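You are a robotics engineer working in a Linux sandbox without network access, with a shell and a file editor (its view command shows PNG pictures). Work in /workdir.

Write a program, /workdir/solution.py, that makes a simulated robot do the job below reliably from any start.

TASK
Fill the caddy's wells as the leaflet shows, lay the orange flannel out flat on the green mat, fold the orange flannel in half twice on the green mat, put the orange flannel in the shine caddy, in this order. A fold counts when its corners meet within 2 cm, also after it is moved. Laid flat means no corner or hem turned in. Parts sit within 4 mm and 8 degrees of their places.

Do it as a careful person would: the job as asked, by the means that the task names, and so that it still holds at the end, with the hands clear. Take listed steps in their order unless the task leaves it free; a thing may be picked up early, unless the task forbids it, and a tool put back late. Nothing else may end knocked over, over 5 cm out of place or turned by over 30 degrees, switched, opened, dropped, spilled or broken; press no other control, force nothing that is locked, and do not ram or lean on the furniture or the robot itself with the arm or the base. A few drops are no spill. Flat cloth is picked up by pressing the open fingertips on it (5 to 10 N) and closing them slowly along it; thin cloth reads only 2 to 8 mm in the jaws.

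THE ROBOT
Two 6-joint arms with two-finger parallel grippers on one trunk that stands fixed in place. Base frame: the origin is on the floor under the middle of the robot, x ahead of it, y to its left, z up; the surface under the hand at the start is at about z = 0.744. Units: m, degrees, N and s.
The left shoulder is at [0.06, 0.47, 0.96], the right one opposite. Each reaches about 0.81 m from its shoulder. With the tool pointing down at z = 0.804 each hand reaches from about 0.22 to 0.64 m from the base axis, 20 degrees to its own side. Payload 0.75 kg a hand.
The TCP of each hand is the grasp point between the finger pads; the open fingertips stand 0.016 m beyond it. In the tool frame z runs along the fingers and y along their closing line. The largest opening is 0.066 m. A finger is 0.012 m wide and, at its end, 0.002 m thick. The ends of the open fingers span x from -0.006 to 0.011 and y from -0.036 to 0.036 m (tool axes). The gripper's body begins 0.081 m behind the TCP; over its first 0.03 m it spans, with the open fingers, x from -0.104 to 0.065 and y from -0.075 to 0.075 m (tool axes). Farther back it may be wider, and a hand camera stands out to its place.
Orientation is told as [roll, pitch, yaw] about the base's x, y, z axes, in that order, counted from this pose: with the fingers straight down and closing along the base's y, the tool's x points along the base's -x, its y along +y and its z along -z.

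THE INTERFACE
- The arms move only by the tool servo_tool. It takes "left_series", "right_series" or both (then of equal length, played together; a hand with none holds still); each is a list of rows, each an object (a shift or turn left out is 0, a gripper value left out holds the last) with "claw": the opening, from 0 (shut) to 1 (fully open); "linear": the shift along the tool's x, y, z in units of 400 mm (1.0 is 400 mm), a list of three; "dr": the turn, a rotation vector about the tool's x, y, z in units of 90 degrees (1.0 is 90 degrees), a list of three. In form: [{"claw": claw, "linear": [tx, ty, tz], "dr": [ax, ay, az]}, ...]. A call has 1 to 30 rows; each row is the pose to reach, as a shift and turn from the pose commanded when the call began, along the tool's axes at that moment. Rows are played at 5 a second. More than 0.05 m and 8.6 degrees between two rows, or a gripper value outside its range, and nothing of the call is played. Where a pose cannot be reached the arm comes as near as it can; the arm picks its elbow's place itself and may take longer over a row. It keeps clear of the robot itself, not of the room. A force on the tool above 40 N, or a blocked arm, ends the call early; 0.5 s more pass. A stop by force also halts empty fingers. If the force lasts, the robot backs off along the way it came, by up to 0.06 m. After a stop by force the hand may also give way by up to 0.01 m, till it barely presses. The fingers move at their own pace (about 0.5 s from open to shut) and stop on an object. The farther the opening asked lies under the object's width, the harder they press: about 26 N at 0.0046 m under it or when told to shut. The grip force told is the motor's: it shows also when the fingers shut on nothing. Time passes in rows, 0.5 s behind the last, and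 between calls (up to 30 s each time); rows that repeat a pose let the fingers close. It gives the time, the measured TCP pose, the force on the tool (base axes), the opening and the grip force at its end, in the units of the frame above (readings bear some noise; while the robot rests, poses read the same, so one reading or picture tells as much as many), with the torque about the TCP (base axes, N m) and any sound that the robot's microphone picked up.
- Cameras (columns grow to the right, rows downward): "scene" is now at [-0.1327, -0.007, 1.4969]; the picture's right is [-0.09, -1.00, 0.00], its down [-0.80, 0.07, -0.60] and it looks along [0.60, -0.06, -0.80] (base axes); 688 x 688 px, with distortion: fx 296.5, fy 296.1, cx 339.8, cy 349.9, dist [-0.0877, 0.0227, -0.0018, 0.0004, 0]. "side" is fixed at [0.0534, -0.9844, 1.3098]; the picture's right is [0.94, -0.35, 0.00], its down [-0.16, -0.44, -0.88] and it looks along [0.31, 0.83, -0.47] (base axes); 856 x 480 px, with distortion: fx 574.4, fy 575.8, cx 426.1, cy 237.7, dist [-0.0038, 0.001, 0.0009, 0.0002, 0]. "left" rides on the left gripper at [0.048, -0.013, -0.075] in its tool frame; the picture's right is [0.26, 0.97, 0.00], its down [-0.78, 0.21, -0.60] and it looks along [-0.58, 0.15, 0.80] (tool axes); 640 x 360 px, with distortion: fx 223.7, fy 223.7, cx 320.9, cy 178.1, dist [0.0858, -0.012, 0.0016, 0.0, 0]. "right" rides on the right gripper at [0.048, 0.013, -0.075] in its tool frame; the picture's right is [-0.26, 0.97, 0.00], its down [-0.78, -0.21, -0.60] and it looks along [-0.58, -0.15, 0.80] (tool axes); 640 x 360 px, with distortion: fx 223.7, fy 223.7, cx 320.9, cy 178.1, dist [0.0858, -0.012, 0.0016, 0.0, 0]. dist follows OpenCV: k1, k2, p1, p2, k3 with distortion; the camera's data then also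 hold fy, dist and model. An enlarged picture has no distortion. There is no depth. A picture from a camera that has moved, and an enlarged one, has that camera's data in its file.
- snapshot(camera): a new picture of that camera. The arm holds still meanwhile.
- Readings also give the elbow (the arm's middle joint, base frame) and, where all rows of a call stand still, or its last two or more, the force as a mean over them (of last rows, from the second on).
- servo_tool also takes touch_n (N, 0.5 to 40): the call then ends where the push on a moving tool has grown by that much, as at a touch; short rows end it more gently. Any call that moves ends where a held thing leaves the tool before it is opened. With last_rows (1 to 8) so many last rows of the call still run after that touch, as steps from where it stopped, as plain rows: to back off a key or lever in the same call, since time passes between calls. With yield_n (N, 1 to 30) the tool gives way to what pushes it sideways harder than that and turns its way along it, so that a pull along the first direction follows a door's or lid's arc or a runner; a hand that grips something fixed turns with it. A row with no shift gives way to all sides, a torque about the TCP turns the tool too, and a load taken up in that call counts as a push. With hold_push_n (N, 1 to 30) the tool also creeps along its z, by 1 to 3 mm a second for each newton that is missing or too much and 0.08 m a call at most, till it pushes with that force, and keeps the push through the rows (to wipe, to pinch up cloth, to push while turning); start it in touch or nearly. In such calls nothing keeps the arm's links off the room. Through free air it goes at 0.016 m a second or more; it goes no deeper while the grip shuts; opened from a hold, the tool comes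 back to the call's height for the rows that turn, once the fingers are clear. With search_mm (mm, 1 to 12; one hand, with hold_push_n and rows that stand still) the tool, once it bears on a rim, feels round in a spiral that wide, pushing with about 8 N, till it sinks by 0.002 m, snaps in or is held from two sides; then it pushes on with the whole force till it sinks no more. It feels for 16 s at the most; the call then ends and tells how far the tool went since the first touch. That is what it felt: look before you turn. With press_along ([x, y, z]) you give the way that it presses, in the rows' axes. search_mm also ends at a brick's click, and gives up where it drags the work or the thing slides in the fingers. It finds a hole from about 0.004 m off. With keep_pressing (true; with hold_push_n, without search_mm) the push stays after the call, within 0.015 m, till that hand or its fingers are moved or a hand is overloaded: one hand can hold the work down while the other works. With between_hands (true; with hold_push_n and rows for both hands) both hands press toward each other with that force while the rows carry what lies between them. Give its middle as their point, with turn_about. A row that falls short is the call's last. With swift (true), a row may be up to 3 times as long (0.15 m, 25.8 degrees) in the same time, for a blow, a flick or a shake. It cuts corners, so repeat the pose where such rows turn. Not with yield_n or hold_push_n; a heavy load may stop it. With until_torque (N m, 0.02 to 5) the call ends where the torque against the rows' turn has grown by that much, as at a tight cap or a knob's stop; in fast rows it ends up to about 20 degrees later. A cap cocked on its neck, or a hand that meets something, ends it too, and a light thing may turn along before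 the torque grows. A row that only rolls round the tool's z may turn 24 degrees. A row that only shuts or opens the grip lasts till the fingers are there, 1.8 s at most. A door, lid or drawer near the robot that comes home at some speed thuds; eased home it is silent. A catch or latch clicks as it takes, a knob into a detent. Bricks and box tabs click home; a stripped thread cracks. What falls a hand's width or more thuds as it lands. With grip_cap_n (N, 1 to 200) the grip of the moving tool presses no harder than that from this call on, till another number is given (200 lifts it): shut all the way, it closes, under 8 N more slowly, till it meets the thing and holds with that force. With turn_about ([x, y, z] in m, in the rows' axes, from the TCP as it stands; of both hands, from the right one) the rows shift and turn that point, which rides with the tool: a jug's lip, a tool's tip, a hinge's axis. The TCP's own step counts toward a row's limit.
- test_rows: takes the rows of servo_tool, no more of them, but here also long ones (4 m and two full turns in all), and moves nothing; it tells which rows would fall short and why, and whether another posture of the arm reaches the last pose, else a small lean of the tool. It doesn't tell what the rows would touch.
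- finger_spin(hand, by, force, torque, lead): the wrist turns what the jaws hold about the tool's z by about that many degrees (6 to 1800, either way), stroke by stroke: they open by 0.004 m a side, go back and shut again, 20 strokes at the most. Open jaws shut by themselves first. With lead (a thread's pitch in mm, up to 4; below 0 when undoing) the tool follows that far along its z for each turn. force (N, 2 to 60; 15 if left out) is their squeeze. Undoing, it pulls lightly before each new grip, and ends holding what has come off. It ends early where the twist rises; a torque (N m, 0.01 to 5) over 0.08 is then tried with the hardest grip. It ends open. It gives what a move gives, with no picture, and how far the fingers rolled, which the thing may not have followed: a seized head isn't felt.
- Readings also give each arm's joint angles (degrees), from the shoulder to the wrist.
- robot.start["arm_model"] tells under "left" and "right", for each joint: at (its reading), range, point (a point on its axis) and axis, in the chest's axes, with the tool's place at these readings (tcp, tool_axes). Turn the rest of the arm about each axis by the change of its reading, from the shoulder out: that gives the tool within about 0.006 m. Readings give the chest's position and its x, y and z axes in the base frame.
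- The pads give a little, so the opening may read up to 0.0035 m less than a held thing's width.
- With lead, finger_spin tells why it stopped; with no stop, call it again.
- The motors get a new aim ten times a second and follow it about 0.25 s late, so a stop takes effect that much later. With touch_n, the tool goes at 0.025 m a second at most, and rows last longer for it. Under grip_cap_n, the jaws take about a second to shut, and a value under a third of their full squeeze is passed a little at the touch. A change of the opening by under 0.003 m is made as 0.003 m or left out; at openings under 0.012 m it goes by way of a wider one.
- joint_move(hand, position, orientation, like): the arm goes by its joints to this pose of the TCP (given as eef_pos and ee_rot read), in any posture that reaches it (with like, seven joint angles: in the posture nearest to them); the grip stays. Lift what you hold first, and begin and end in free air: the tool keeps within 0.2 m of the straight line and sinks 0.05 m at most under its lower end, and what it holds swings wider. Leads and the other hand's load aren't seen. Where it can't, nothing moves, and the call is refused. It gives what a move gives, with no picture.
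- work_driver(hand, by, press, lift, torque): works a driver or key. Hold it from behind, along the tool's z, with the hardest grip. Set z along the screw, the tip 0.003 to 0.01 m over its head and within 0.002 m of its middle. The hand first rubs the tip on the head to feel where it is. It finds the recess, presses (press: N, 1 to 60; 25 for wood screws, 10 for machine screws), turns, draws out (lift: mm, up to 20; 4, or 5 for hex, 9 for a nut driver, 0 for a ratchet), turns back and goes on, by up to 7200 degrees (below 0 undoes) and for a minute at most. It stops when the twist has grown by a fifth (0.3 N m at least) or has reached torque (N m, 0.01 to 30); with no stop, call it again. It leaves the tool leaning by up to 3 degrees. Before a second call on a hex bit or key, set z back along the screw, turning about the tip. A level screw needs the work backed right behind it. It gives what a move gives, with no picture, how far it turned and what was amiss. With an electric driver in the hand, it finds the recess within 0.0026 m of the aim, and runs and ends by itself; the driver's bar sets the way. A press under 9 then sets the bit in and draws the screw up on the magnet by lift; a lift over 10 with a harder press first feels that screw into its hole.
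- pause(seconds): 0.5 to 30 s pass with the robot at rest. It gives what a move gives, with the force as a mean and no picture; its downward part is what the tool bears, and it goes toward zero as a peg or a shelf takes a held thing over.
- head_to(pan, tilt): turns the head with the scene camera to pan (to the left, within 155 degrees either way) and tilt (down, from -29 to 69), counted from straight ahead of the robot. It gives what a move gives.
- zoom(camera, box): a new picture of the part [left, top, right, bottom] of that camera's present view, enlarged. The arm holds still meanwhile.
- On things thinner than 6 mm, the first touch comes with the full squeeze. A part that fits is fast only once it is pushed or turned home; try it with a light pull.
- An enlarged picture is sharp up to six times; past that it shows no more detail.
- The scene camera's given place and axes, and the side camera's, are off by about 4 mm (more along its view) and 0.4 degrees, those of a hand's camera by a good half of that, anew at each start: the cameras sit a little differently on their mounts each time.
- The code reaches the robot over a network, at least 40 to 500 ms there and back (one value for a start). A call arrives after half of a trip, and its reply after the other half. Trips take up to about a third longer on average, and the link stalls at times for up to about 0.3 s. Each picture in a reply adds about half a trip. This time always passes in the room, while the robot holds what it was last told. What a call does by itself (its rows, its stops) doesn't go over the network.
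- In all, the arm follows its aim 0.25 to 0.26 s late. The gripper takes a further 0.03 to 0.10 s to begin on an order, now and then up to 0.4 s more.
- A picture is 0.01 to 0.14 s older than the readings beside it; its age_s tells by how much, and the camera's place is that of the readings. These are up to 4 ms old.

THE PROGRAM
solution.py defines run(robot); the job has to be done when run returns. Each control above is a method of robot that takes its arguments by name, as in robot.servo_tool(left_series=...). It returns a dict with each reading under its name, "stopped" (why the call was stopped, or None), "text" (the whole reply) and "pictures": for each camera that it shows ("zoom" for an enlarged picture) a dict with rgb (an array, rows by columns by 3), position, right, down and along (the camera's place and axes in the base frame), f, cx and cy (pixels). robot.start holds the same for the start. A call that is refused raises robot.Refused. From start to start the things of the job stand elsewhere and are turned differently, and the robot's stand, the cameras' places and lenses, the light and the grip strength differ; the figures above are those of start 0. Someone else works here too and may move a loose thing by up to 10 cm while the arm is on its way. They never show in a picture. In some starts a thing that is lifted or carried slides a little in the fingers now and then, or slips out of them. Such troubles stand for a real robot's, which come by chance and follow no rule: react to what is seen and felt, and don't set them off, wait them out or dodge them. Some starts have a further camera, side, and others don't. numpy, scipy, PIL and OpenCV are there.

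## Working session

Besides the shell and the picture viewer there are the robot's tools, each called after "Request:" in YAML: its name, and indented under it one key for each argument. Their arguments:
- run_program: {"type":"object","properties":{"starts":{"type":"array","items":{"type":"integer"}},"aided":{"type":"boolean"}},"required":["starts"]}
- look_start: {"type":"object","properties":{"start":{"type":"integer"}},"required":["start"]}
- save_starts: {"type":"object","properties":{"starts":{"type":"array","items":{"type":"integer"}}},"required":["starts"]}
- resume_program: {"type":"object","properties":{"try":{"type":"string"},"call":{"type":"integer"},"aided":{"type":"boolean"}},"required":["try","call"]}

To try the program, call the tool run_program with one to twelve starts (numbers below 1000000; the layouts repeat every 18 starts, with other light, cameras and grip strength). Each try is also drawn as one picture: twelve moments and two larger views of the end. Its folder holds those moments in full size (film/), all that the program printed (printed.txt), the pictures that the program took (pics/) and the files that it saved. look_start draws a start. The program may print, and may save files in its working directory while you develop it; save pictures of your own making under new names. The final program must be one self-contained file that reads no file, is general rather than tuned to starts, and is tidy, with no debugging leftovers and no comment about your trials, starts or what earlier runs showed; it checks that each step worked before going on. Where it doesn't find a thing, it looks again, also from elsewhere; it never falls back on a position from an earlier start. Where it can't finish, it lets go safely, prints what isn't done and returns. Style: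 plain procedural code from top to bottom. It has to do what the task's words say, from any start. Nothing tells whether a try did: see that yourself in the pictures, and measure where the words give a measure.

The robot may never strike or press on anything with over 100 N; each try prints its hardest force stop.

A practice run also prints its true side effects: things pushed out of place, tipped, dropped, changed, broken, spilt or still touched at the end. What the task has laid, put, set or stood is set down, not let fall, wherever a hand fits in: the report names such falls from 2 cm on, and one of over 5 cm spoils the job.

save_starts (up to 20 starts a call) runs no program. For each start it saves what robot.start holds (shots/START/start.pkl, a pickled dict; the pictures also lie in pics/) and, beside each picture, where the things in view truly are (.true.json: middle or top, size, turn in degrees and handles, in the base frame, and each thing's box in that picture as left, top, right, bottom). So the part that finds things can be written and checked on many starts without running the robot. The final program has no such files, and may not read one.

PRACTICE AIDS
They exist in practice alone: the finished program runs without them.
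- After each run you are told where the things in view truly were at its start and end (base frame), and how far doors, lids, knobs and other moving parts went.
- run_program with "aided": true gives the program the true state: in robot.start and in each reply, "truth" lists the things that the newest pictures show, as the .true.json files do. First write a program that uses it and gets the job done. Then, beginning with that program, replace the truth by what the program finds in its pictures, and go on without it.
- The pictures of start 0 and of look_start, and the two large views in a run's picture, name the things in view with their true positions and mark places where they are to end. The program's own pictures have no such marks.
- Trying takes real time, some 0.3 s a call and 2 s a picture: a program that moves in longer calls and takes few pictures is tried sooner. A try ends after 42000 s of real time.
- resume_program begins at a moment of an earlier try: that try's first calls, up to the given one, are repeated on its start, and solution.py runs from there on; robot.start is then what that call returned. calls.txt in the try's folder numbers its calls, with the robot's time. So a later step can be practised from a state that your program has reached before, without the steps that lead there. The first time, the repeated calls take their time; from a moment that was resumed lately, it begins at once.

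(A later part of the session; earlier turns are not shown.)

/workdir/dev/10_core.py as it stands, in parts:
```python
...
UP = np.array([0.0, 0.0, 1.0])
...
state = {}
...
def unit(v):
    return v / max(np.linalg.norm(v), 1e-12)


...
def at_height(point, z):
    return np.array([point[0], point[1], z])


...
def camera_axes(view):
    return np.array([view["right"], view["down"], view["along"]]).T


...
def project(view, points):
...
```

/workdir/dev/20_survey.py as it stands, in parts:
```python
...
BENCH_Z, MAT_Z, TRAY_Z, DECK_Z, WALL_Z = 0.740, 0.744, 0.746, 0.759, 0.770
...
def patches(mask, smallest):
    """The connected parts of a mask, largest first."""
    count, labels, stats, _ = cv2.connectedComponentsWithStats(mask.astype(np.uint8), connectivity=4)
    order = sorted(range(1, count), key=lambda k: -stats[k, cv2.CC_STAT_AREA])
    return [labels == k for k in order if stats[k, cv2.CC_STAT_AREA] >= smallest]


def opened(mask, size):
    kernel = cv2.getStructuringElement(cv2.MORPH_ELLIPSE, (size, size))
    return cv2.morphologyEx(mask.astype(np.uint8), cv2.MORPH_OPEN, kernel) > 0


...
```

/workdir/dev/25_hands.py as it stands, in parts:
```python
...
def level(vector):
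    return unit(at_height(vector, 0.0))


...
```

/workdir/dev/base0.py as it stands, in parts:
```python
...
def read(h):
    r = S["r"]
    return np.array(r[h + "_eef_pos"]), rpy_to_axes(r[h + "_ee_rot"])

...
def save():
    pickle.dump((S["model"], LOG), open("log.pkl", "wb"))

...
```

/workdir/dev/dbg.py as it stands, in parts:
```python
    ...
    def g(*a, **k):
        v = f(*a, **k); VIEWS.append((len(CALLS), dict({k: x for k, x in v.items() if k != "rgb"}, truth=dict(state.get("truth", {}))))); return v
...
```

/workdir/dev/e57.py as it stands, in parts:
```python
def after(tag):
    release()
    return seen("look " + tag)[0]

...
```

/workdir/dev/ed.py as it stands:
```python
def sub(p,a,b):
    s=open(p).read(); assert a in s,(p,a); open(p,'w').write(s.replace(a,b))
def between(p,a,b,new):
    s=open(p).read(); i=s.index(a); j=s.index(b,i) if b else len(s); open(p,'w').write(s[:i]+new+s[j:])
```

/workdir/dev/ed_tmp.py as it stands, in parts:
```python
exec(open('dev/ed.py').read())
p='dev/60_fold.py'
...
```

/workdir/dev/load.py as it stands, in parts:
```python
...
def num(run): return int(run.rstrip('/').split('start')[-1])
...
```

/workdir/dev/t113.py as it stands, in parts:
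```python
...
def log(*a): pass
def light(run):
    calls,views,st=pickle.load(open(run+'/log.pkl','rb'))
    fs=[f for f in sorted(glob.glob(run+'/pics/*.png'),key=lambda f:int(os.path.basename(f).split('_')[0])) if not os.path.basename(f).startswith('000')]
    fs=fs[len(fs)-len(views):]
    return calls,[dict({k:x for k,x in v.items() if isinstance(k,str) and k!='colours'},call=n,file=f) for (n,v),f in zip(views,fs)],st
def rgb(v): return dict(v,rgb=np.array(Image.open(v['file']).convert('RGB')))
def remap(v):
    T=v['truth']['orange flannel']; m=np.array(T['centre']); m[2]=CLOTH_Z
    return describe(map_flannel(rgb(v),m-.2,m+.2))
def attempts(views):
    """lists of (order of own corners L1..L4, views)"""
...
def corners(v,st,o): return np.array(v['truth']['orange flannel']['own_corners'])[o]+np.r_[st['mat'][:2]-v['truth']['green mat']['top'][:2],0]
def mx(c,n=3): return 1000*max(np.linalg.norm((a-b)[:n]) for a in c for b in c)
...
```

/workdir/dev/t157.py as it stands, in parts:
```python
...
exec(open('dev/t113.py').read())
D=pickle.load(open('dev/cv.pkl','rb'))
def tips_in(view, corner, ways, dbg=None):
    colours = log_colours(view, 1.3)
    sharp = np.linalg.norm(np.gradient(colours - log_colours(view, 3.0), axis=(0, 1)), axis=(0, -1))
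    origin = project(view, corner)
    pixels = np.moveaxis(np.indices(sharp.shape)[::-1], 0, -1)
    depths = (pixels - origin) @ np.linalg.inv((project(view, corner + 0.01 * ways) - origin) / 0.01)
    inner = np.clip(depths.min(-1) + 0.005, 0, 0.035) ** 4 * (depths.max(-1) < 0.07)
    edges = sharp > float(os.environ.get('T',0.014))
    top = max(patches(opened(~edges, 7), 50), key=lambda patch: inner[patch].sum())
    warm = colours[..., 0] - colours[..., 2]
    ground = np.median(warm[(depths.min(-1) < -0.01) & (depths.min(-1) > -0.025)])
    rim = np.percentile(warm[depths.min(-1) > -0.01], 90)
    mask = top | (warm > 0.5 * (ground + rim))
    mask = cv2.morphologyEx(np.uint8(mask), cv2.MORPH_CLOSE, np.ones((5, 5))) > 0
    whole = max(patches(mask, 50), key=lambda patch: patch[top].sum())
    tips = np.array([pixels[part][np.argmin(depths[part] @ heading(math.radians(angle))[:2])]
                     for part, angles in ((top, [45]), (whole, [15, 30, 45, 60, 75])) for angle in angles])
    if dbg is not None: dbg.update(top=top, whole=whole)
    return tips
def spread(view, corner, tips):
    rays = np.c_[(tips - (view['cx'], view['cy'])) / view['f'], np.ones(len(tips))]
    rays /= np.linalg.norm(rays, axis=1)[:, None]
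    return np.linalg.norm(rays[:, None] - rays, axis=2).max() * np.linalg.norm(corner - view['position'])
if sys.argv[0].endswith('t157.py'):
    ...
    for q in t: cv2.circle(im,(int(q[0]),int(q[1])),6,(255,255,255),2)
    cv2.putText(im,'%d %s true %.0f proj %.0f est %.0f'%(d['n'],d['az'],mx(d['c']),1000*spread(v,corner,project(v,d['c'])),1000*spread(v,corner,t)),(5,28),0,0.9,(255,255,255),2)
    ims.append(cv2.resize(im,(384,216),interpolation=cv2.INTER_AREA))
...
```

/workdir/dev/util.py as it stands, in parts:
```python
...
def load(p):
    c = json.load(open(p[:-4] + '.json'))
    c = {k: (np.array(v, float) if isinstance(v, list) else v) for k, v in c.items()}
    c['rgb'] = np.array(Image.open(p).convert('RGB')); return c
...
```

View /workdir/pics/m.png

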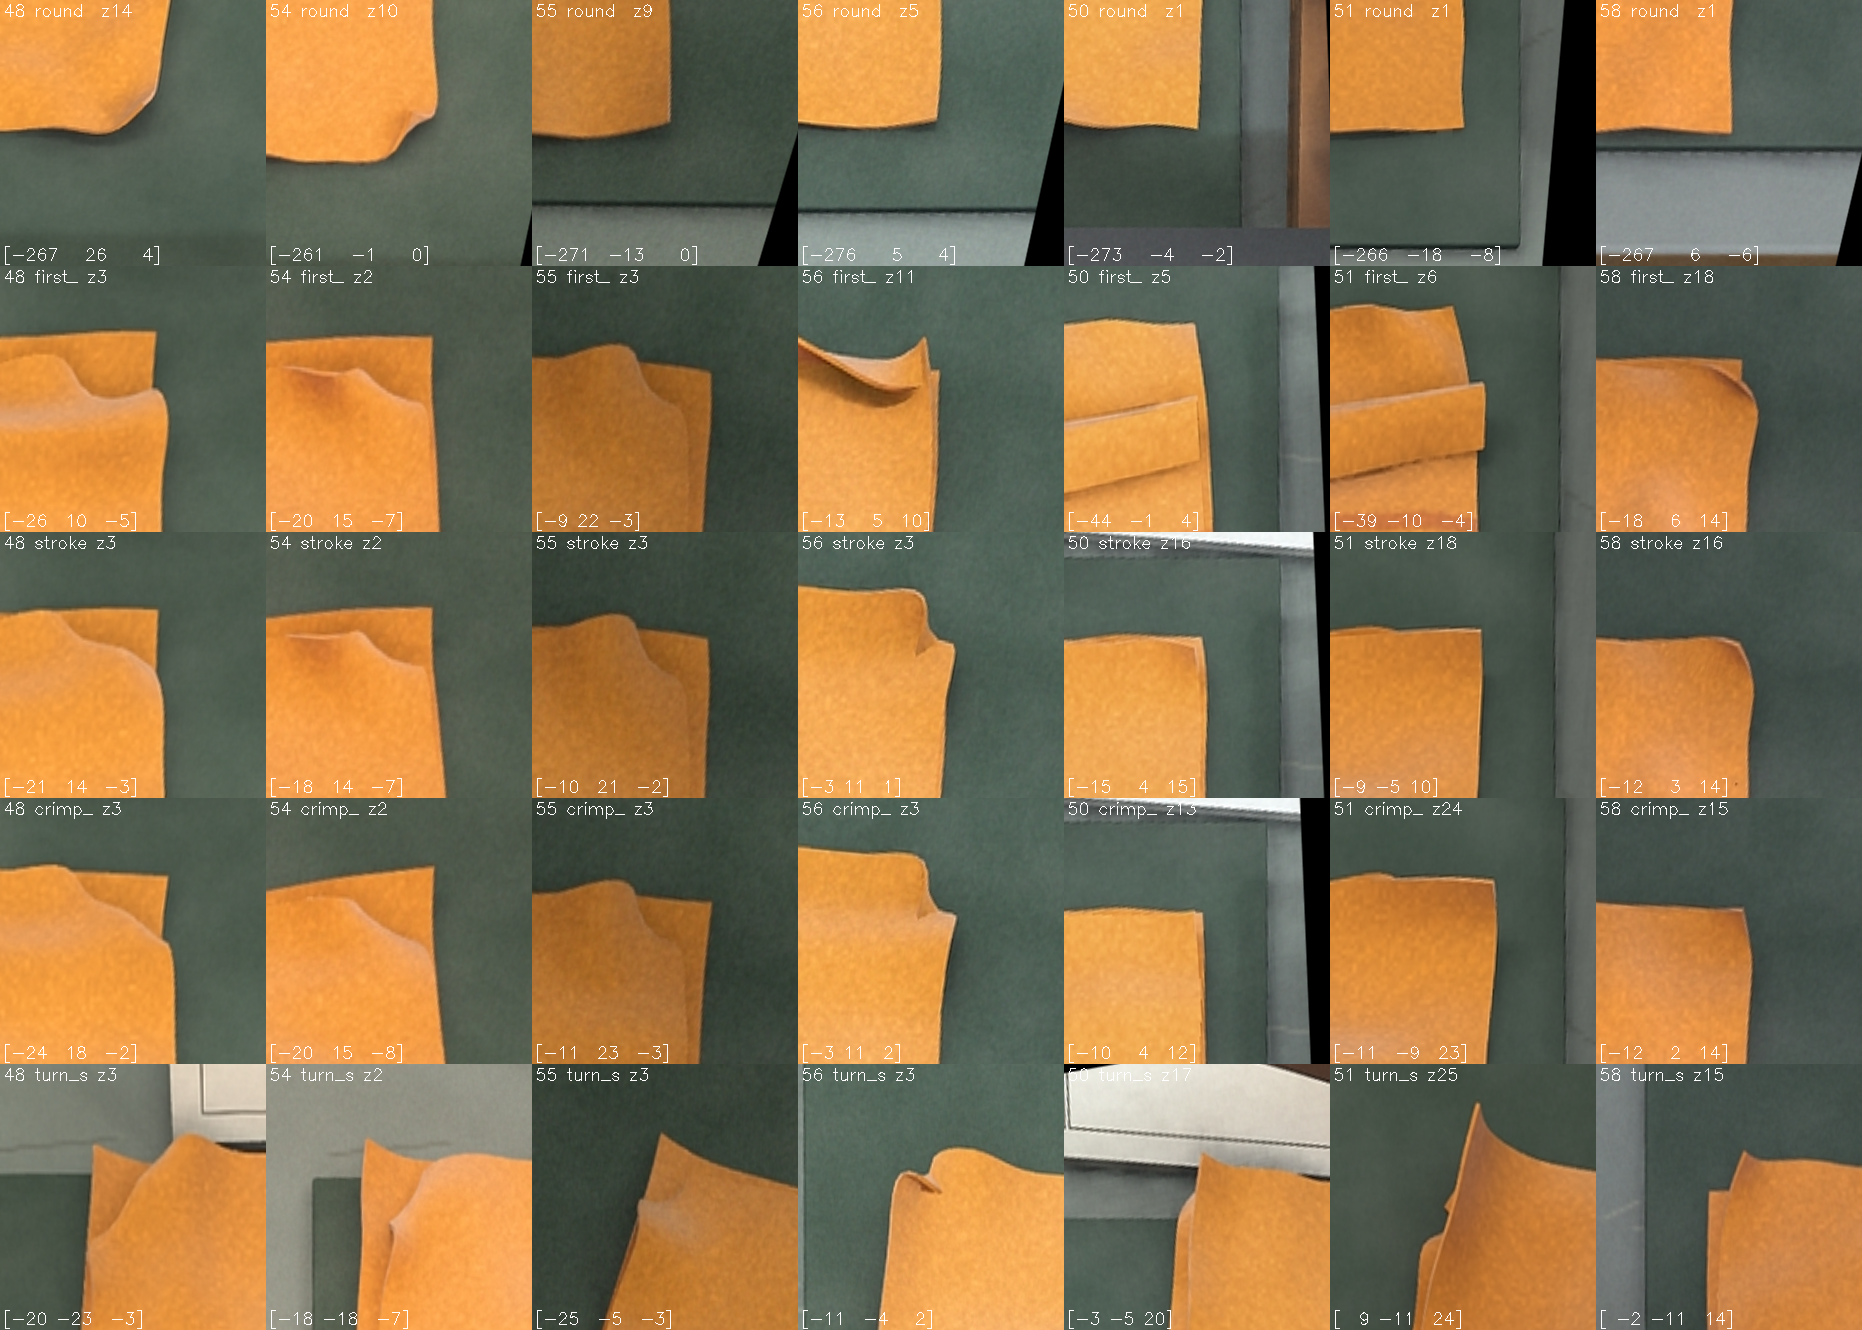

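```bash
cd /workdir && cat > dev/t159.py <<'EOF'
# corner heights before fold 1 against the outcome. t159.py runs...
import sys
exec(open('dev/t113.py').read())
rows=[]
for run in sys.argv[1:]:
    if not os.path.exists(run+'/log.pkl'): continue
    calls,views,st=light(run); state.update(st); state['leeway']=0
    if not views: continue
    for n,(o,vs) in enumerate(attempts(views)):
      c0=corners(vs[0],st,o); after=[v for v in vs if v['tag'].startswith(('look stroke_strip','look crimp_strip'))]; end=[v for v in vs if v['tag'].startswith('look crimp_packet')]
      if not after: continue
      f=remap(vs[0]); ks=[np.linalg.norm(f['box']-p,axis=1).argmin() for p in c0]
      c=corners(after[-1],st,o); e=corners(end[0],st,o) if end else None
      z=1000*c0[:,2]-744
      rows.append((z[1],'%-8s.%d z %2.0f %2.0f %2.0f %2.0f gaps %2.0f %2.0f %2.0f %2.0f'%(run[5:8]+'/'+str(num(run)),n,*z,*(1000*f['gaps'][ks]))+' R(%3.0f %3.0f %3.0f) L(%3.0f %3.0f %3.0f)'%(*(1000*(c[1]-c[0])),*(1000*(c[2]-c[3])))+(' end %3.0f 12:%2.0f 34:%2.0f z4 %2.0f'%(mx(e),mx(e[:2]),mx(e[2:]),1000*(e[3,2]-e[0,2])) if end else '')))
for r in sorted(rows): print(r[1])
EOF
python3 dev/t159.py runs/119_* runs/121_* runs/124_*; sed -n '/^def is_flat/,/^def /p;/^def lay_flat/,$p' dev/50_flatten.py
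```

```text
119/5   .1 z 11  0  1  4 gaps  4  1  5  3 R( -4  -3   7) L(  4  -6  15) end  14 12: 6 34:11 z4 12
121/40  .5 z 14  0  1  3 gaps  0  6  1  5 R( -6   4   2) L( -6   0  13) end  14 12: 7 34:14 z4 12
119/1   .1 z 12  1  3 17 gaps  0  4  4  7 R( -4   3   6) L(  8   0   5) end  21 12: 3 34:20 z4  3
119/12  .1 z 12  1  4 11 gaps  0 11  1  7 R( -4   6   7) L( -3  -5  20) end  21 12: 8 34: 6 z4  8
119/16  .1 z 15  1  1  9 gaps  2  4  7  3 R( -2  -1   0) L(-15  -8   9) end   9 12: 3 34: 8 z4  1
119/20  .1 z 10  1  3 20 gaps  1  3  6 10 R( -6  -5   8) L(  4  -7   5) end  14 12: 5 34: 9 z4 12
119/26  .0 z  8  1  8 10 gaps  3  2  7  1 R( -6  -2   4) L( -6  -9   2) end  11 12: 5 34: 5 z4  5
119/26  .1 z 12  1  1  9 gaps  2  3  2  8 R( -2  -2   8) L( -1   0  12) end  23 12: 2 34:23 z4  8
119/3   .1 z 13  1  1 12 gaps  1  9  3  2 R( -1   1   1) L( -6   0   5) end  30 12: 8 34:18 z4  1
119/5   .0 z 22  1  7 11 gaps  3  0  4  3 R( -3  -8   0) L(-17 -17  -7) end  16 12: 9 34:14 z4  9
119/7   .0 z 11  1  1  1 gaps  1  3  2  8 R( -1  11   8) L( -1   1   9)
119/9   .1 z 17  1  1  1 gaps 12  1 10  7 R( -4 -11   1) L(-12 -13  18) end  16 12: 8 34:16 z4  7
121/40  .2 z  5  1  1  8 gaps  8  3  5  2 R( -4  -8  12) L( -7 -21   7) end  20 12:17 34:16 z4 12
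121/40  .4 z  6  1  1  7 gaps  3 12  5 11 R( -4   7   9) L(  0   2  13) end  19 12: 4 34:19 z4  4
121/41  .0 z 22  1  6 11 gaps  5  1  4  2 R( -3  -5   1) L( -4 -13   0) end  15 12: 8 34:10 z4  9
121/42  .0 z  1  1  8  1 gaps  1 11  3 11 R(-11   2  14) L(  9   0   7) end  18 12: 7 34: 9 z4 17
121/45  .2 z 11  1  5 17 gaps  0  3  0  1 R( -3  -2   4) L(  4  -5   3) end 131 12: 4 34:131 z4  1
121/45  .3 z 14  1  5  2 gaps  2  4  3  4 R( -5  -2  -5) L(-14  -7  16) end  21 12: 9 34:21 z4 11
121/46  .0 z  4  1  5 11 gaps  5  4  3  0 R( -4   5  17) L( -2  -6   4) end  20 12: 6 34:11 z4  7
121/47  .0 z 12  1 10 10 gaps  1  1  5  2 R( -3   1   6) L( -2 -11   1) end  10 12: 9 34: 4 z4  2
124/50  .0 z  3  1  1  5 gaps  5  2  1  1 R(-10   4  12) L(-12  -6  10) end  25 12: 5 34:25 z4  0
124/51  .0 z  9  1  1  1 gaps  3  1  7  6 R(-11  -9  23) L(-23  -5  14) end  19 12: 4 34:19 z4 12
124/53  .0 z 15  1  1  8 gaps  2  7  2  2 R( -2   1   1) L( -4  -5   6) end  21 12: 3 34:12 z4  8
124/58  .0 z  7  1  1  6 gaps  3  1  4 10 R(-12   2  14) L(  0  -5  18) end  10 12: 8 34: 4 z4  9
119/16  .0 z 15  2  4 12 gaps  4  1  2  3 R( -6  -3   0) L( -3  -1  -1) end  11 12: 7 34:10 z4  4
119/9   .0 z  2  2  1 13 gaps 11  1  5  4 R(  3  -9   1) L(  5 -13  17) end  17 12:12 34:17 z4  9
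121/40  .0 z 11  2  6  9 gaps  2  2  6  5 R( -2   0   6) L( -1   1   8)
124/52  .0 z 10  2  1  3 gaps  4  2  1  0 R( -4  -6   0) L( -7  -6  12) end  10 12: 6 34: 9 z4  6
119/1   .0 z 10  3  7 25 gaps  1  2  6  5 R(  2  -3  10) L( 14  -4   1) end 185 12: 5 34:182 z4  5
119/3   .0 z 11  3  1 15 gaps  1  0  2  2 R(  8  -1   8) L( 11  -5  14) end  26 12: 8 34:22 z4 13
121/37  .0 z  4  3  8 23 gaps  0  0  6  5 R( -1   0  11) L(  2  -3   1) end   7 12: 3 34: 2 z4  7
121/39  .0 z 11  3  1 16 gaps  1  1  1  2 R(  1  -3   9) L(  9  -8  13) end  15 12: 3 34: 5 z4 12
121/45  .4 z 12  3  7 19 gaps  3  5  5  2 R( -3  -5   3) L( 12 -10  14) end  17 12: 4 34:13 z4 15
124/57  .0 z 11  3  1 16 gaps  0  0  0  1 R( -2   4   8) L( -2   1   7) end  18 12:10 34:14 z4  6
124/59  .0 z 11  3  4 22 gaps  5  2  5  3 R(  0  -2   8) L(  8  -1   0) end 140 12: 5 34:140 z4  9
121/38  .0 z 10  4  9 24 gaps  0  0  6  5 R( -2  -9   7) L( 11  -8   0) end   9 12: 7 34: 9 z4  6
119/20  .0 z  9  5  8 25 gaps  3  1  5  7 R( -2   3   9) L(  0   3   2) end  16 12: 3 34:16 z4 13
121/36  .1 z  1  5  1 13 gaps  6  8  2  5 R(  8   3   9) L(  2  -4  11) end  11 12: 3 34: 5 z4  5
124/56  .0 z  1  5  9 20 gaps  1  1  6  3 R( -3  11   2) L( 16  -9   4) end 141 12:12 34:141 z4 11
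119/35  .1 z  8  6 10 11 gaps  1  9 10  5 R( -6  24   2) L( -1   3  11) end  33 12:22 34:18 z4 12
121/45  .1 z 13  6  8 16 gaps  2  2  6  2 R( -2  -1   0) L(  1  -4   1) end  35 12: 5 34:34 z4  3
119/35  .0 z  1  7  7 11 gaps  0  4  5  1 R(-10  15   1) L( -2  -9   3) end  27 12:18 34: 9 z4 14
119/7   .2 z 10  7  4  1 gaps  6  4  4  8 R(  7  -1   6) L( 13  -9  17) end  23 12: 6 34:23 z4 19
121/36  .0 z  1  7  6 16 gaps  0  5  4 11 R(-11  11   1) L(  5   2  10) end  19 12: 2 34:13 z4 16
121/44  .0 z  4  8  3 10 gaps  1  7  2  5 R(  4   0   7) L( -2  -1   7) end  16 12: 3 34:11 z4 11
124/49  .0 z  9  8  8 16 gaps  0  6  5  2 R(  3   2   2) L(  2  -2   1) end  20 12: 3 34:16 z4 14
124/55  .0 z  9  9  8  1 gaps  1  3  7  3 R(-11  23  -3) L(  7  -9   5) end  31 12:22 34:20 z4 11
119/12  .0 z 11 10  1 22 gaps  2  7  0  7 R( -2   5   3) L(  0  -2  10) end   9 12: 3 34: 4 z4  6
121/40  .3 z  9 10  3 12 gaps  1 13  1  3 R( -9  14   1) L( -4   2  20) end  26 12:17 34:18 z4 12
124/54  .0 z 10 10  8 25 gaps  3 11  3  8 R(-20  15  -8) L( -3  -1   7) end  32 12:23 34:17 z4 12
121/45  .0 z  1 11 10 15 gaps  2  6  8  2 R(  1  -5   4) L( 14 -16  -3)
124/48  .0 z 10 14  1  9 gaps  1 10  7  2 R(-24  18  -2) L( -8  -5  18) end  39 12:33 34:15 z4 15
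def is_flat(flannel):
    return (is_open(flannel) and flannel["area"] > 0.98 * FLANNEL ** 2
            and all(flaw[0] < 0.005 for flaw in flaws_of(flannel)))


def overhang(corners):
def lay_flat():
    """Works on the flannel until it lies flat on the mat, and gives its map."""
    best, idle = 0.0, 0
    for _ in range(16):
        flannel = smooth_out(seen("look round")[0])
        if is_flat(flannel) and overhang(flannel["square"]) < 0.01:
            return flannel
        idle = 0 if flannel["area"] > min(1.05 * best, 0.8 * FLANNEL ** 2) else idle + 1
        best = max(best, flannel["area"])
        if idle == 4 or not open_out(flannel):
            best = 0.0
            hang_out(flannel)
        release()
    raise Trouble("the flannel would not lie flat")
```

```bash
cd /workdir && python3 - <<'EOF'
exec(open('dev/ed.py').read())
s=open('dev/t157.py').read()
a=s.index('def tips_in'); b=s.index('def spread')
s=s[:a]+'''def tips_in(view, corner, ways, dbg=None):
    fine, coarse = (np.sqrt(cv2.GaussianBlur(np.float32(view["rgb"]), (0, 0), blur) + 20) for blur in (1.4, 3.5))
    sharpness = np.linalg.norm(np.gradient(fine - coarse, axis=(0, 1)), axis=(0, -1))
    grain = np.median(sharpness)
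    origin = project(view, corner)
    pixels = np.moveaxis(np.indices(sharpness.shape)[::-1], 0, -1)
    depths = (pixels - origin) @ np.linalg.inv((project(view, corner + 0.01 * ways) - origin) / 0.01)
    inner = np.clip(depths.min(-1) + 0.005, 0, 0.035) ** 4 * (depths.max(-1) < 0.07)
    top = max(patches(opened(sharpness < float(os.environ.get('T',0.02)) + 2 * grain, 7), 50), key=lambda patch: inner[patch].sum())
    warmth = np.log(fine[..., 0] / fine[..., 2])
    edges = (sharpness > float(os.environ.get('E',0.1))) & (cv2.dilate(warmth, np.ones((7, 7))) > 0.65 * np.percentile(warmth[top], 90))
    whole = cv2.morphologyEx(np.uint8(top | edges), cv2.MORPH_CLOSE, cv2.getStructuringElement(cv2.MORPH_ELLIPSE,(15, 15))) > 0
    whole = max(patches(whole, 50), key=lambda patch: patch[top].sum())
    line = max(cv2.findContours(np.uint8(whole), cv2.RETR_EXTERNAL, cv2.CHAIN_APPROX_NONE)[0], key=len)[:, 0]
    out = -depths[line[:, 1], line[:, 0]].sum(1)
    peaks = (out == maximum_filter1d(out, 41, mode="wrap")) & (out > out.max() - 0.03) & (out > np.maximum(np.roll(out, 12), np.roll(out, -12)) + 0.0007)
    peaks[out.argmax()] = True
    tips = np.r_[[pixels[top][depths[top].sum(1).argmin()]], line[peaks][np.argsort(-out[peaks])]]
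    if dbg is not None: dbg.update(top=top, whole=whole, grain=grain)
    return tips
'''+s[b:]
s=s.replace("proj %.0f est %.0f'%(","proj %.0f est %.0f g%.0f'%(").replace("1000*spread(v,corner,t))","1000*spread(v,corner,t),1000*g['grain'])")
open('dev/t157.py','w').write(s)
EOF
python3 dev/t157.py stowed 140,top
```

```text
(no output)
```

View /workdir/pics/m.png

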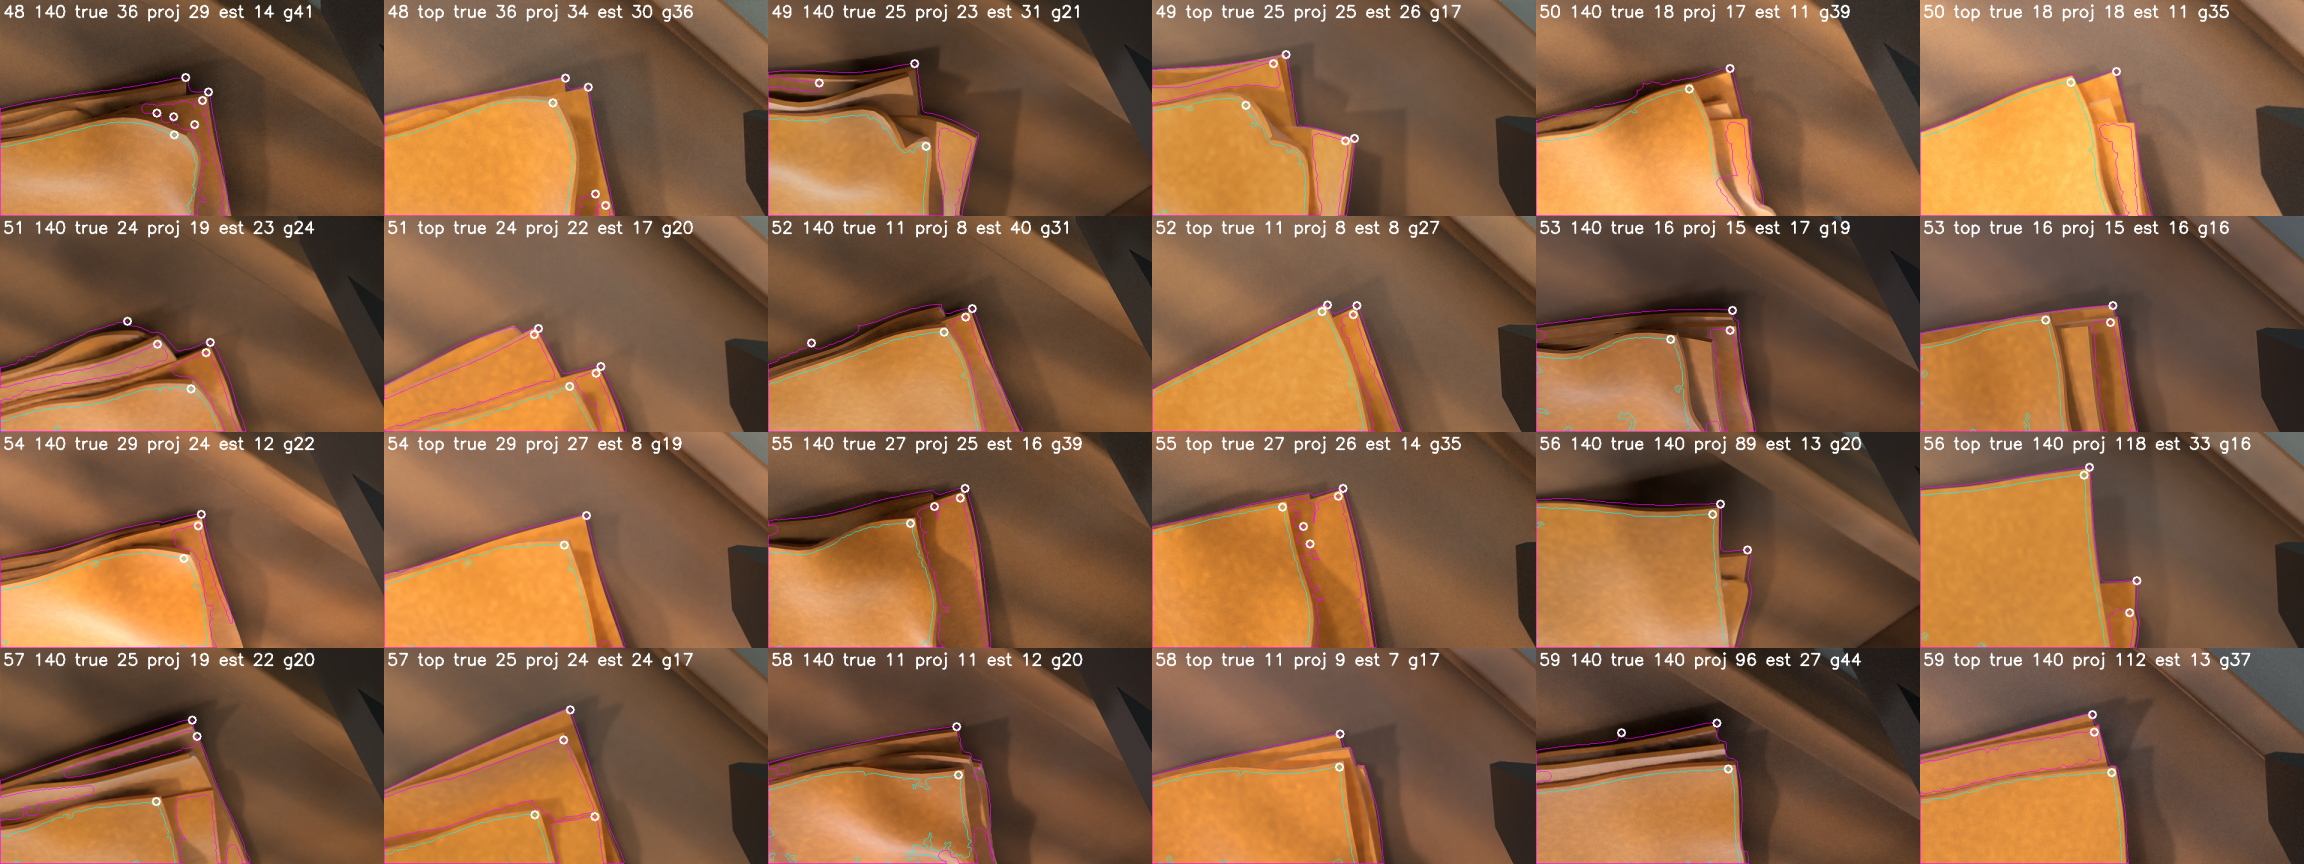

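```bash
cd /workdir && cat > dev/t160.py <<'EOF'
import sys
exec(open('dev/t113.py').read())
from scipy.signal import find_peaks
D=pickle.load(open('dev/cv.pkl','rb'))
def layers_in(view, corner, ways, dbg):
    fine, coarse = (np.sqrt(cv2.GaussianBlur(np.float32(view["rgb"]), (0, 0), blur) + 20) for blur in (1.4, 3.5))
    sharpness = np.linalg.norm(np.gradient(fine - coarse, axis=(0, 1)), axis=(0, -1))
    rows, columns = np.indices(sharpness.shape)
    rays = np.stack([columns - view["cx"], rows - view["cy"], 0 * rows + view["f"]], -1) @ camera_axes(view).T
    points = view["position"] + rays * (corner - view["position"])[2] / rays[..., 2:]
    depths = (points - corner) @ ways.T
    inner = np.clip(depths.min(-1) + 0.005, 0, 0.035) ** 4 * (depths.max(-1) < 0.08)
    top = max(patches(opened(sharpness < 0.02 + 2 * np.median(sharpness), 7), 50), key=lambda patch: inner[patch].sum())
    warmth = np.log(fine[..., 0] / fine[..., 2])
    warm = warmth > 0.65 * np.percentile(warmth[top], 90)
    edges = cv2.dilate(np.uint8(top | warm & (sharpness > 0.1)), np.ones((15, 15)))
    whole = max(patches(edges, 50), key=lambda patch: patch[top].sum()) & (top | warm & (cv2.dilate(sharpness, np.ones((3, 3))) > 0.1))
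    dbg.update(top=top, whole=whole)
    return points[top][depths[top].sum(1).argmin()], points[whole]
def outer_tips(points, ways):
    out, aside = -points @ level(ways.sum(0)), np.round(points @ level(ways[0] - ways[1]) / 0.0003)
    order = np.argsort(-out)
    rim = order[np.unique(aside[order], return_index=True)[1]]
    return points[np.r_[order[0], rim[find_peaks(out[rim], out.max() - 0.022, prominence=float(os.environ.get('P',0.0005)))[0]]]]
def across(view, corner, tips):
    return np.linalg.norm(np.cross(tips[:, None] - tips, unit(corner - view['position'])), axis=2).max()
if sys.argv[0].endswith('t160.py'):
  ims=[]
  for n in range(48,60):
   for stage in sys.argv[1].split(','):
    pick=lambda azs:next((d for az in azs for d in D if (d['n'],d['stage'],d['az'])==(n,stage,az)),None)
    pair=[pick(['top']),pick(sys.argv[2].split(','))]
    if None in pair or n in(56,59): continue
    corner=at_height(pair[0]['corner'],MAT_Z+.009); ways=pair[0]['ways']; c=pair[0]['c']; R=[]
    for d in pair:
        v=rgb(d['v']); g={}; tip,pts=layers_in(v,corner,ways,g); tips=np.r_[[tip],outer_tips(pts,ways)]
        if d['az']!='top': tips=tips[:2]
        ray=corner-v['position']; R.append((tips,pts,at_height(ray/-ray[2],0),across(v,corner,tips)))
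        im=v['rgb'].copy(); im[g['whole']&~g['top']]=(255,0,255)
        cv2.drawContours(im,cv2.findContours(np.uint8(g['top']),cv2.RETR_EXTERNAL,cv2.CHAIN_APPROX_NONE)[0],-1,(0,255,255),1)
        for q in project(v,tips): cv2.circle(im,(int(q[0]),int(q[1])),6,(255,255,255),2)
        cv2.putText(im,'%d %s true %.0f proj %.0f est %.0f'%(n,d['az'],mx(c),1000*across(v,corner,c),1000*R[-1][3]),(5,28),0,0.9,(255,255,255),2)
        ims.append(cv2.resize(im,(384,216),interpolation=cv2.INTER_AREA))
    w=level(R[1][2]); rec=[r[0][0]@w-(r[1]@w).min() for r in R]
    h=(rec[1]-rec[0])/((R[1][2]-R[0][2])@w)
    t=R[0][0].copy(); t[0]+=h*(UP-R[0][2]); 
    vis=c[[0,2,3]] if n in(48,54,55) else c
    print(n,'%-8s true %2.0f | top %2.0f (%2.0f) obl %2.0f (%2.0f) | h %2.0f (%2.0f) 3d-first %2.0f 3d-all %2.0f'%(stage,mx(vis),1000*R[0][3],1000*across(pair[0]['v'],corner,vis),1000*R[1][3],1000*across(pair[1]['v'],corner,vis),1000*h,1000*(c[3,2]-c[:,2].min()),1000*np.linalg.norm(t[0]-t[1]),mx(t)))
  ims=ims[:24]
  while len(ims)%6: ims.append(0*ims[0])
  Image.fromarray(np.vstack([np.hstack(ims[i:i+6]) for i in range(0,len(ims),6)])).save('pics/m.png')
EOF
python3 dev/t160.py turned,crimped 145,115; python3 dev/t160.py stowed 140
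```

```text
48 turned   true 21 | top  8 ( 9) obl 20 (21) | h 13 (21) 3d-first 16 3d-all 16
48 crimped  true 16 | top  2 ( 9) obl 18 (13) | h 15 (15) 3d-first 16 3d-all 16
49 turned   true 21 | top 24 (17) obl 18 (20) | h  8 (14) 3d-first 28 3d-all 28
49 crimped  true 20 | top 24 (17) obl 14 (19) | h 10 (14) 3d-first 28 3d-all 28
50 turned   true 24 | top 22 (23) obl 11 (23) | h  5 ( 0) 3d-first  5 3d-all 23
50 crimped  true 25 | top 10 (24) obl 13 (24) | h  5 ( 0) 3d-first  5 3d-all 12
51 turned   true 20 | top 12 (12) obl 25 (19) | h  8 (12) 3d-first  9 3d-all 13
51 crimped  true 19 | top 13 (11) obl 13 (19) | h 12 (13) 3d-first 12 3d-all 15
52 turned   true 12 | top  7 ( 7) obl 13 (12) | h 10 (10) 3d-first 13 3d-all 13
52 crimped  true 10 | top  8 ( 7) obl 11 ( 9) | h  6 ( 6) 3d-first 11 3d-all 11
53 turned   true 22 | top 16 (16) obl 31 (22) | h  4 (12) 3d-first 18 3d-all 18
53 crimped  true 21 | top 17 (18) obl 30 (21) | h  7 ( 8) 3d-first 16 3d-all 21
54 turned   true 17 | top  1 (12) obl 20 (16) | h 18 (11) 3d-first 19 3d-all 19
54 crimped  true 17 | top  1 (12) obl 19 (16) | h 19 (12) 3d-first 20 3d-all 20
55 turned   true 24 | top 19 (17) obl 31 (24) | h 10 (14) 3d-first 23 3d-all 23
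55 crimped  true 20 | top 14 (13) obl 26 (20) | h 10 (11) 3d-first 20 3d-all 20
57 turned   true 25 | top  5 (21) obl 24 (20) | h 20 (10) 3d-first 23 3d-all 23
57 crimped  true 18 | top 17 (16) obl 16 (14) | h  8 ( 6) 3d-first 20 3d-all 20
58 turned   true 15 | top 13 (14) obl 32 (14) | h 12 ( 9) 3d-first 18 3d-all 20
58 crimped  true 10 | top  4 ( 9) obl 10 ( 9) | h  8 ( 9) 3d-first 10 3d-all 10
48 stowed   true 15 | top  8 ( 7) obl 14 (12) | h 19 (16) 3d-first 21 3d-all 21
49 stowed   true 25 | top 26 (25) obl 21 (23) | h 30 (12) 3d-first 33 3d-all 42
50 stowed   true 18 | top 10 (18) obl 10 (17) | h  4 ( 3) 3d-first 11 3d-all 11
51 stowed   true 24 | top 22 (23) obl 25 (19) | h 18 (13) 3d-first 22 3d-all 25
52 stowed   true 11 | top  8 ( 8) obl  8 ( 8) | h 12 ( 8) 3d-first 15 3d-all 15
53 stowed   true 16 | top 15 (15) obl 17 (14) | h 13 ( 5) 3d-first 20 3d-all 20
54 stowed   true 12 | top  8 (11) obl 12 (11) | h 12 (10) 3d-first 14 3d-all 14
55 stowed   true 14 | top 14 (12) obl 15 (12) | h  9 ( 7) 3d-first 17 3d-all 17
57 stowed   true 25 | top 24 (25) obl 23 (20) | h  5 ( 4) 3d-first 24 3d-all 24
58 stowed   true 11 | top  9 ( 9) obl 12 (11) | h 12 ( 9) 3d-first 13 3d-all 14
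```

View /workdir/pics/m.png

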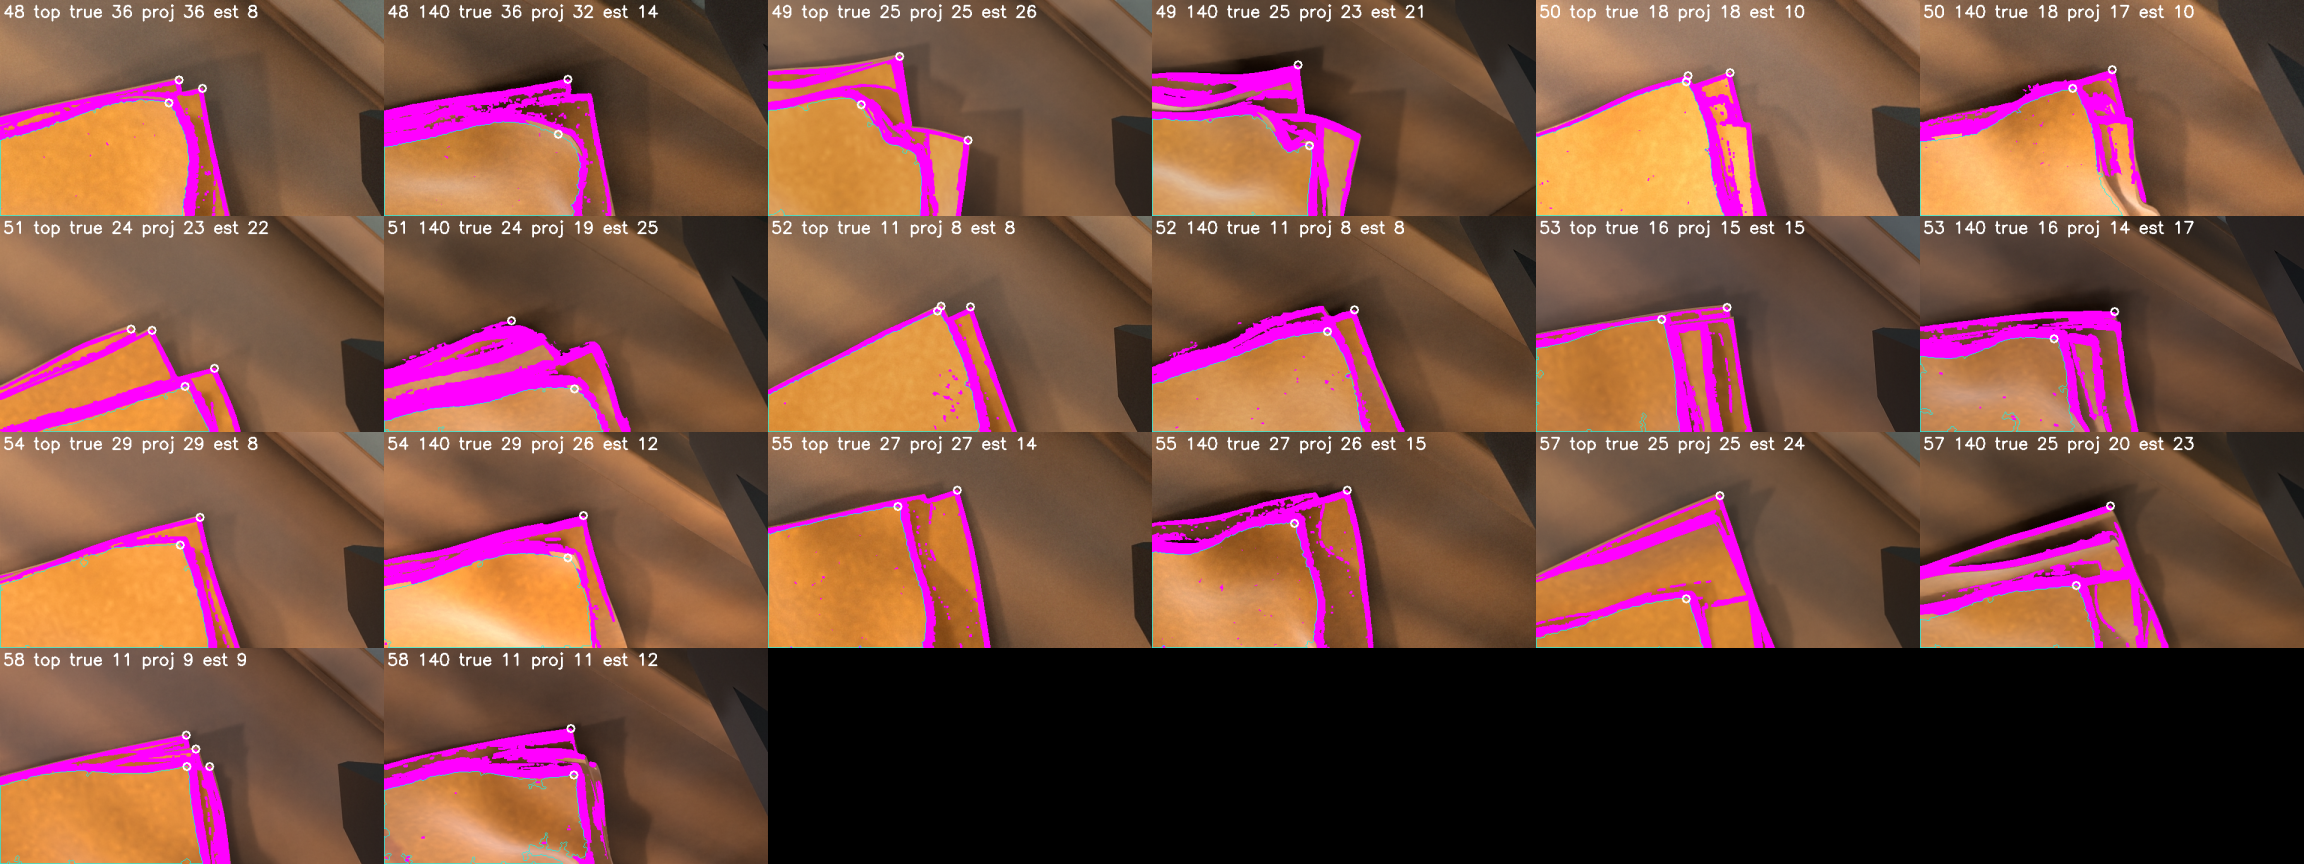

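```bash
cd /workdir && python3 - <<'EOF'
exec(open('dev/ed.py').read())
sub('dev/t160.py',"""    return points[np.r_[order[0], rim[find_peaks(out[rim], out.max() - 0.022, prominence=float(os.environ.get('P',0.0005)))[0]]]]""",
"""    profile = median_filter(out[rim], 3)
    peaks = rim[10 + find_peaks((profile - gaussian_filter1d(profile, 4))[10:-10], float(os.environ.get('P',0.00035)))[0]]
    return points[np.r_[order[0], peaks[out[peaks] > out.max() - 0.022]]]""")
sub('dev/t160.py',"from scipy.signal import find_peaks","from scipy.signal import find_peaks\nfrom scipy.ndimage import median_filter")
sub('dev/t160.py',"  ims=ims[:24]","  ims=ims[::int(os.environ.get('S',1))][:30]")
EOF
S=2 python3 dev/t160.py turned,crimped,stowed 145,115,140 | cut -c1-50 | paste - - -
```

```text
48 turned   true 21 | top 31 ( 9) obl 20 (21) | h 	48 crimped  true 16 | top 27 ( 9) obl 18 (13) | h 	48 stowed   true 15 | top  8 ( 7) obl 14 (12) | h 
49 turned   true 21 | top 24 (17) obl 18 (20) | h 	49 crimped  true 20 | top 24 (17) obl 14 (19) | h 	49 stowed   true 25 | top 26 (25) obl 21 (23) | h 
50 turned   true 24 | top 14 (23) obl 11 (23) | h 	50 crimped  true 25 | top 10 (24) obl 13 (24) | h 	50 stowed   true 18 | top 18 (18) obl 10 (17) | h 
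51 turned   true 20 | top 12 (12) obl 25 (19) | h 	51 crimped  true 19 | top 11 (11) obl 13 (19) | h 	51 stowed   true 24 | top 22 (23) obl 25 (19) | h 
52 turned   true 12 | top 31 ( 7) obl 13 (12) | h 	52 crimped  true 10 | top 32 ( 7) obl 11 ( 9) | h 	52 stowed   true 11 | top  8 ( 8) obl  8 ( 8) | h 
53 turned   true 22 | top 16 (16) obl 31 (22) | h 	53 crimped  true 21 | top 17 (18) obl 30 (21) | h 	53 stowed   true 16 | top 16 (15) obl 17 (14) | h 
54 turned   true 17 | top 31 (12) obl 20 (16) | h 	54 crimped  true 17 | top  1 (12) obl 19 (16) | h 	54 stowed   true 12 | top  8 (11) obl 12 (11) | h 
55 turned   true 24 | top 19 (17) obl 31 (24) | h 	55 crimped  true 20 | top 14 (13) obl 26 (20) | h 	55 stowed   true 14 | top 14 (12) obl 15 (12) | h 
57 turned   true 25 | top  5 (21) obl 24 (20) | h 	57 crimped  true 18 | top 17 (16) obl 16 (14) | h 	57 stowed   true 25 | top 24 (25) obl 23 (20) | h 
58 turned   true 15 | top 14 (14) obl 32 (14) | h 	58 crimped  true 10 | top  9 ( 9) obl 10 ( 9) | h 	58 stowed   true 11 | top  9 ( 9) obl 12 (11) | h 
```

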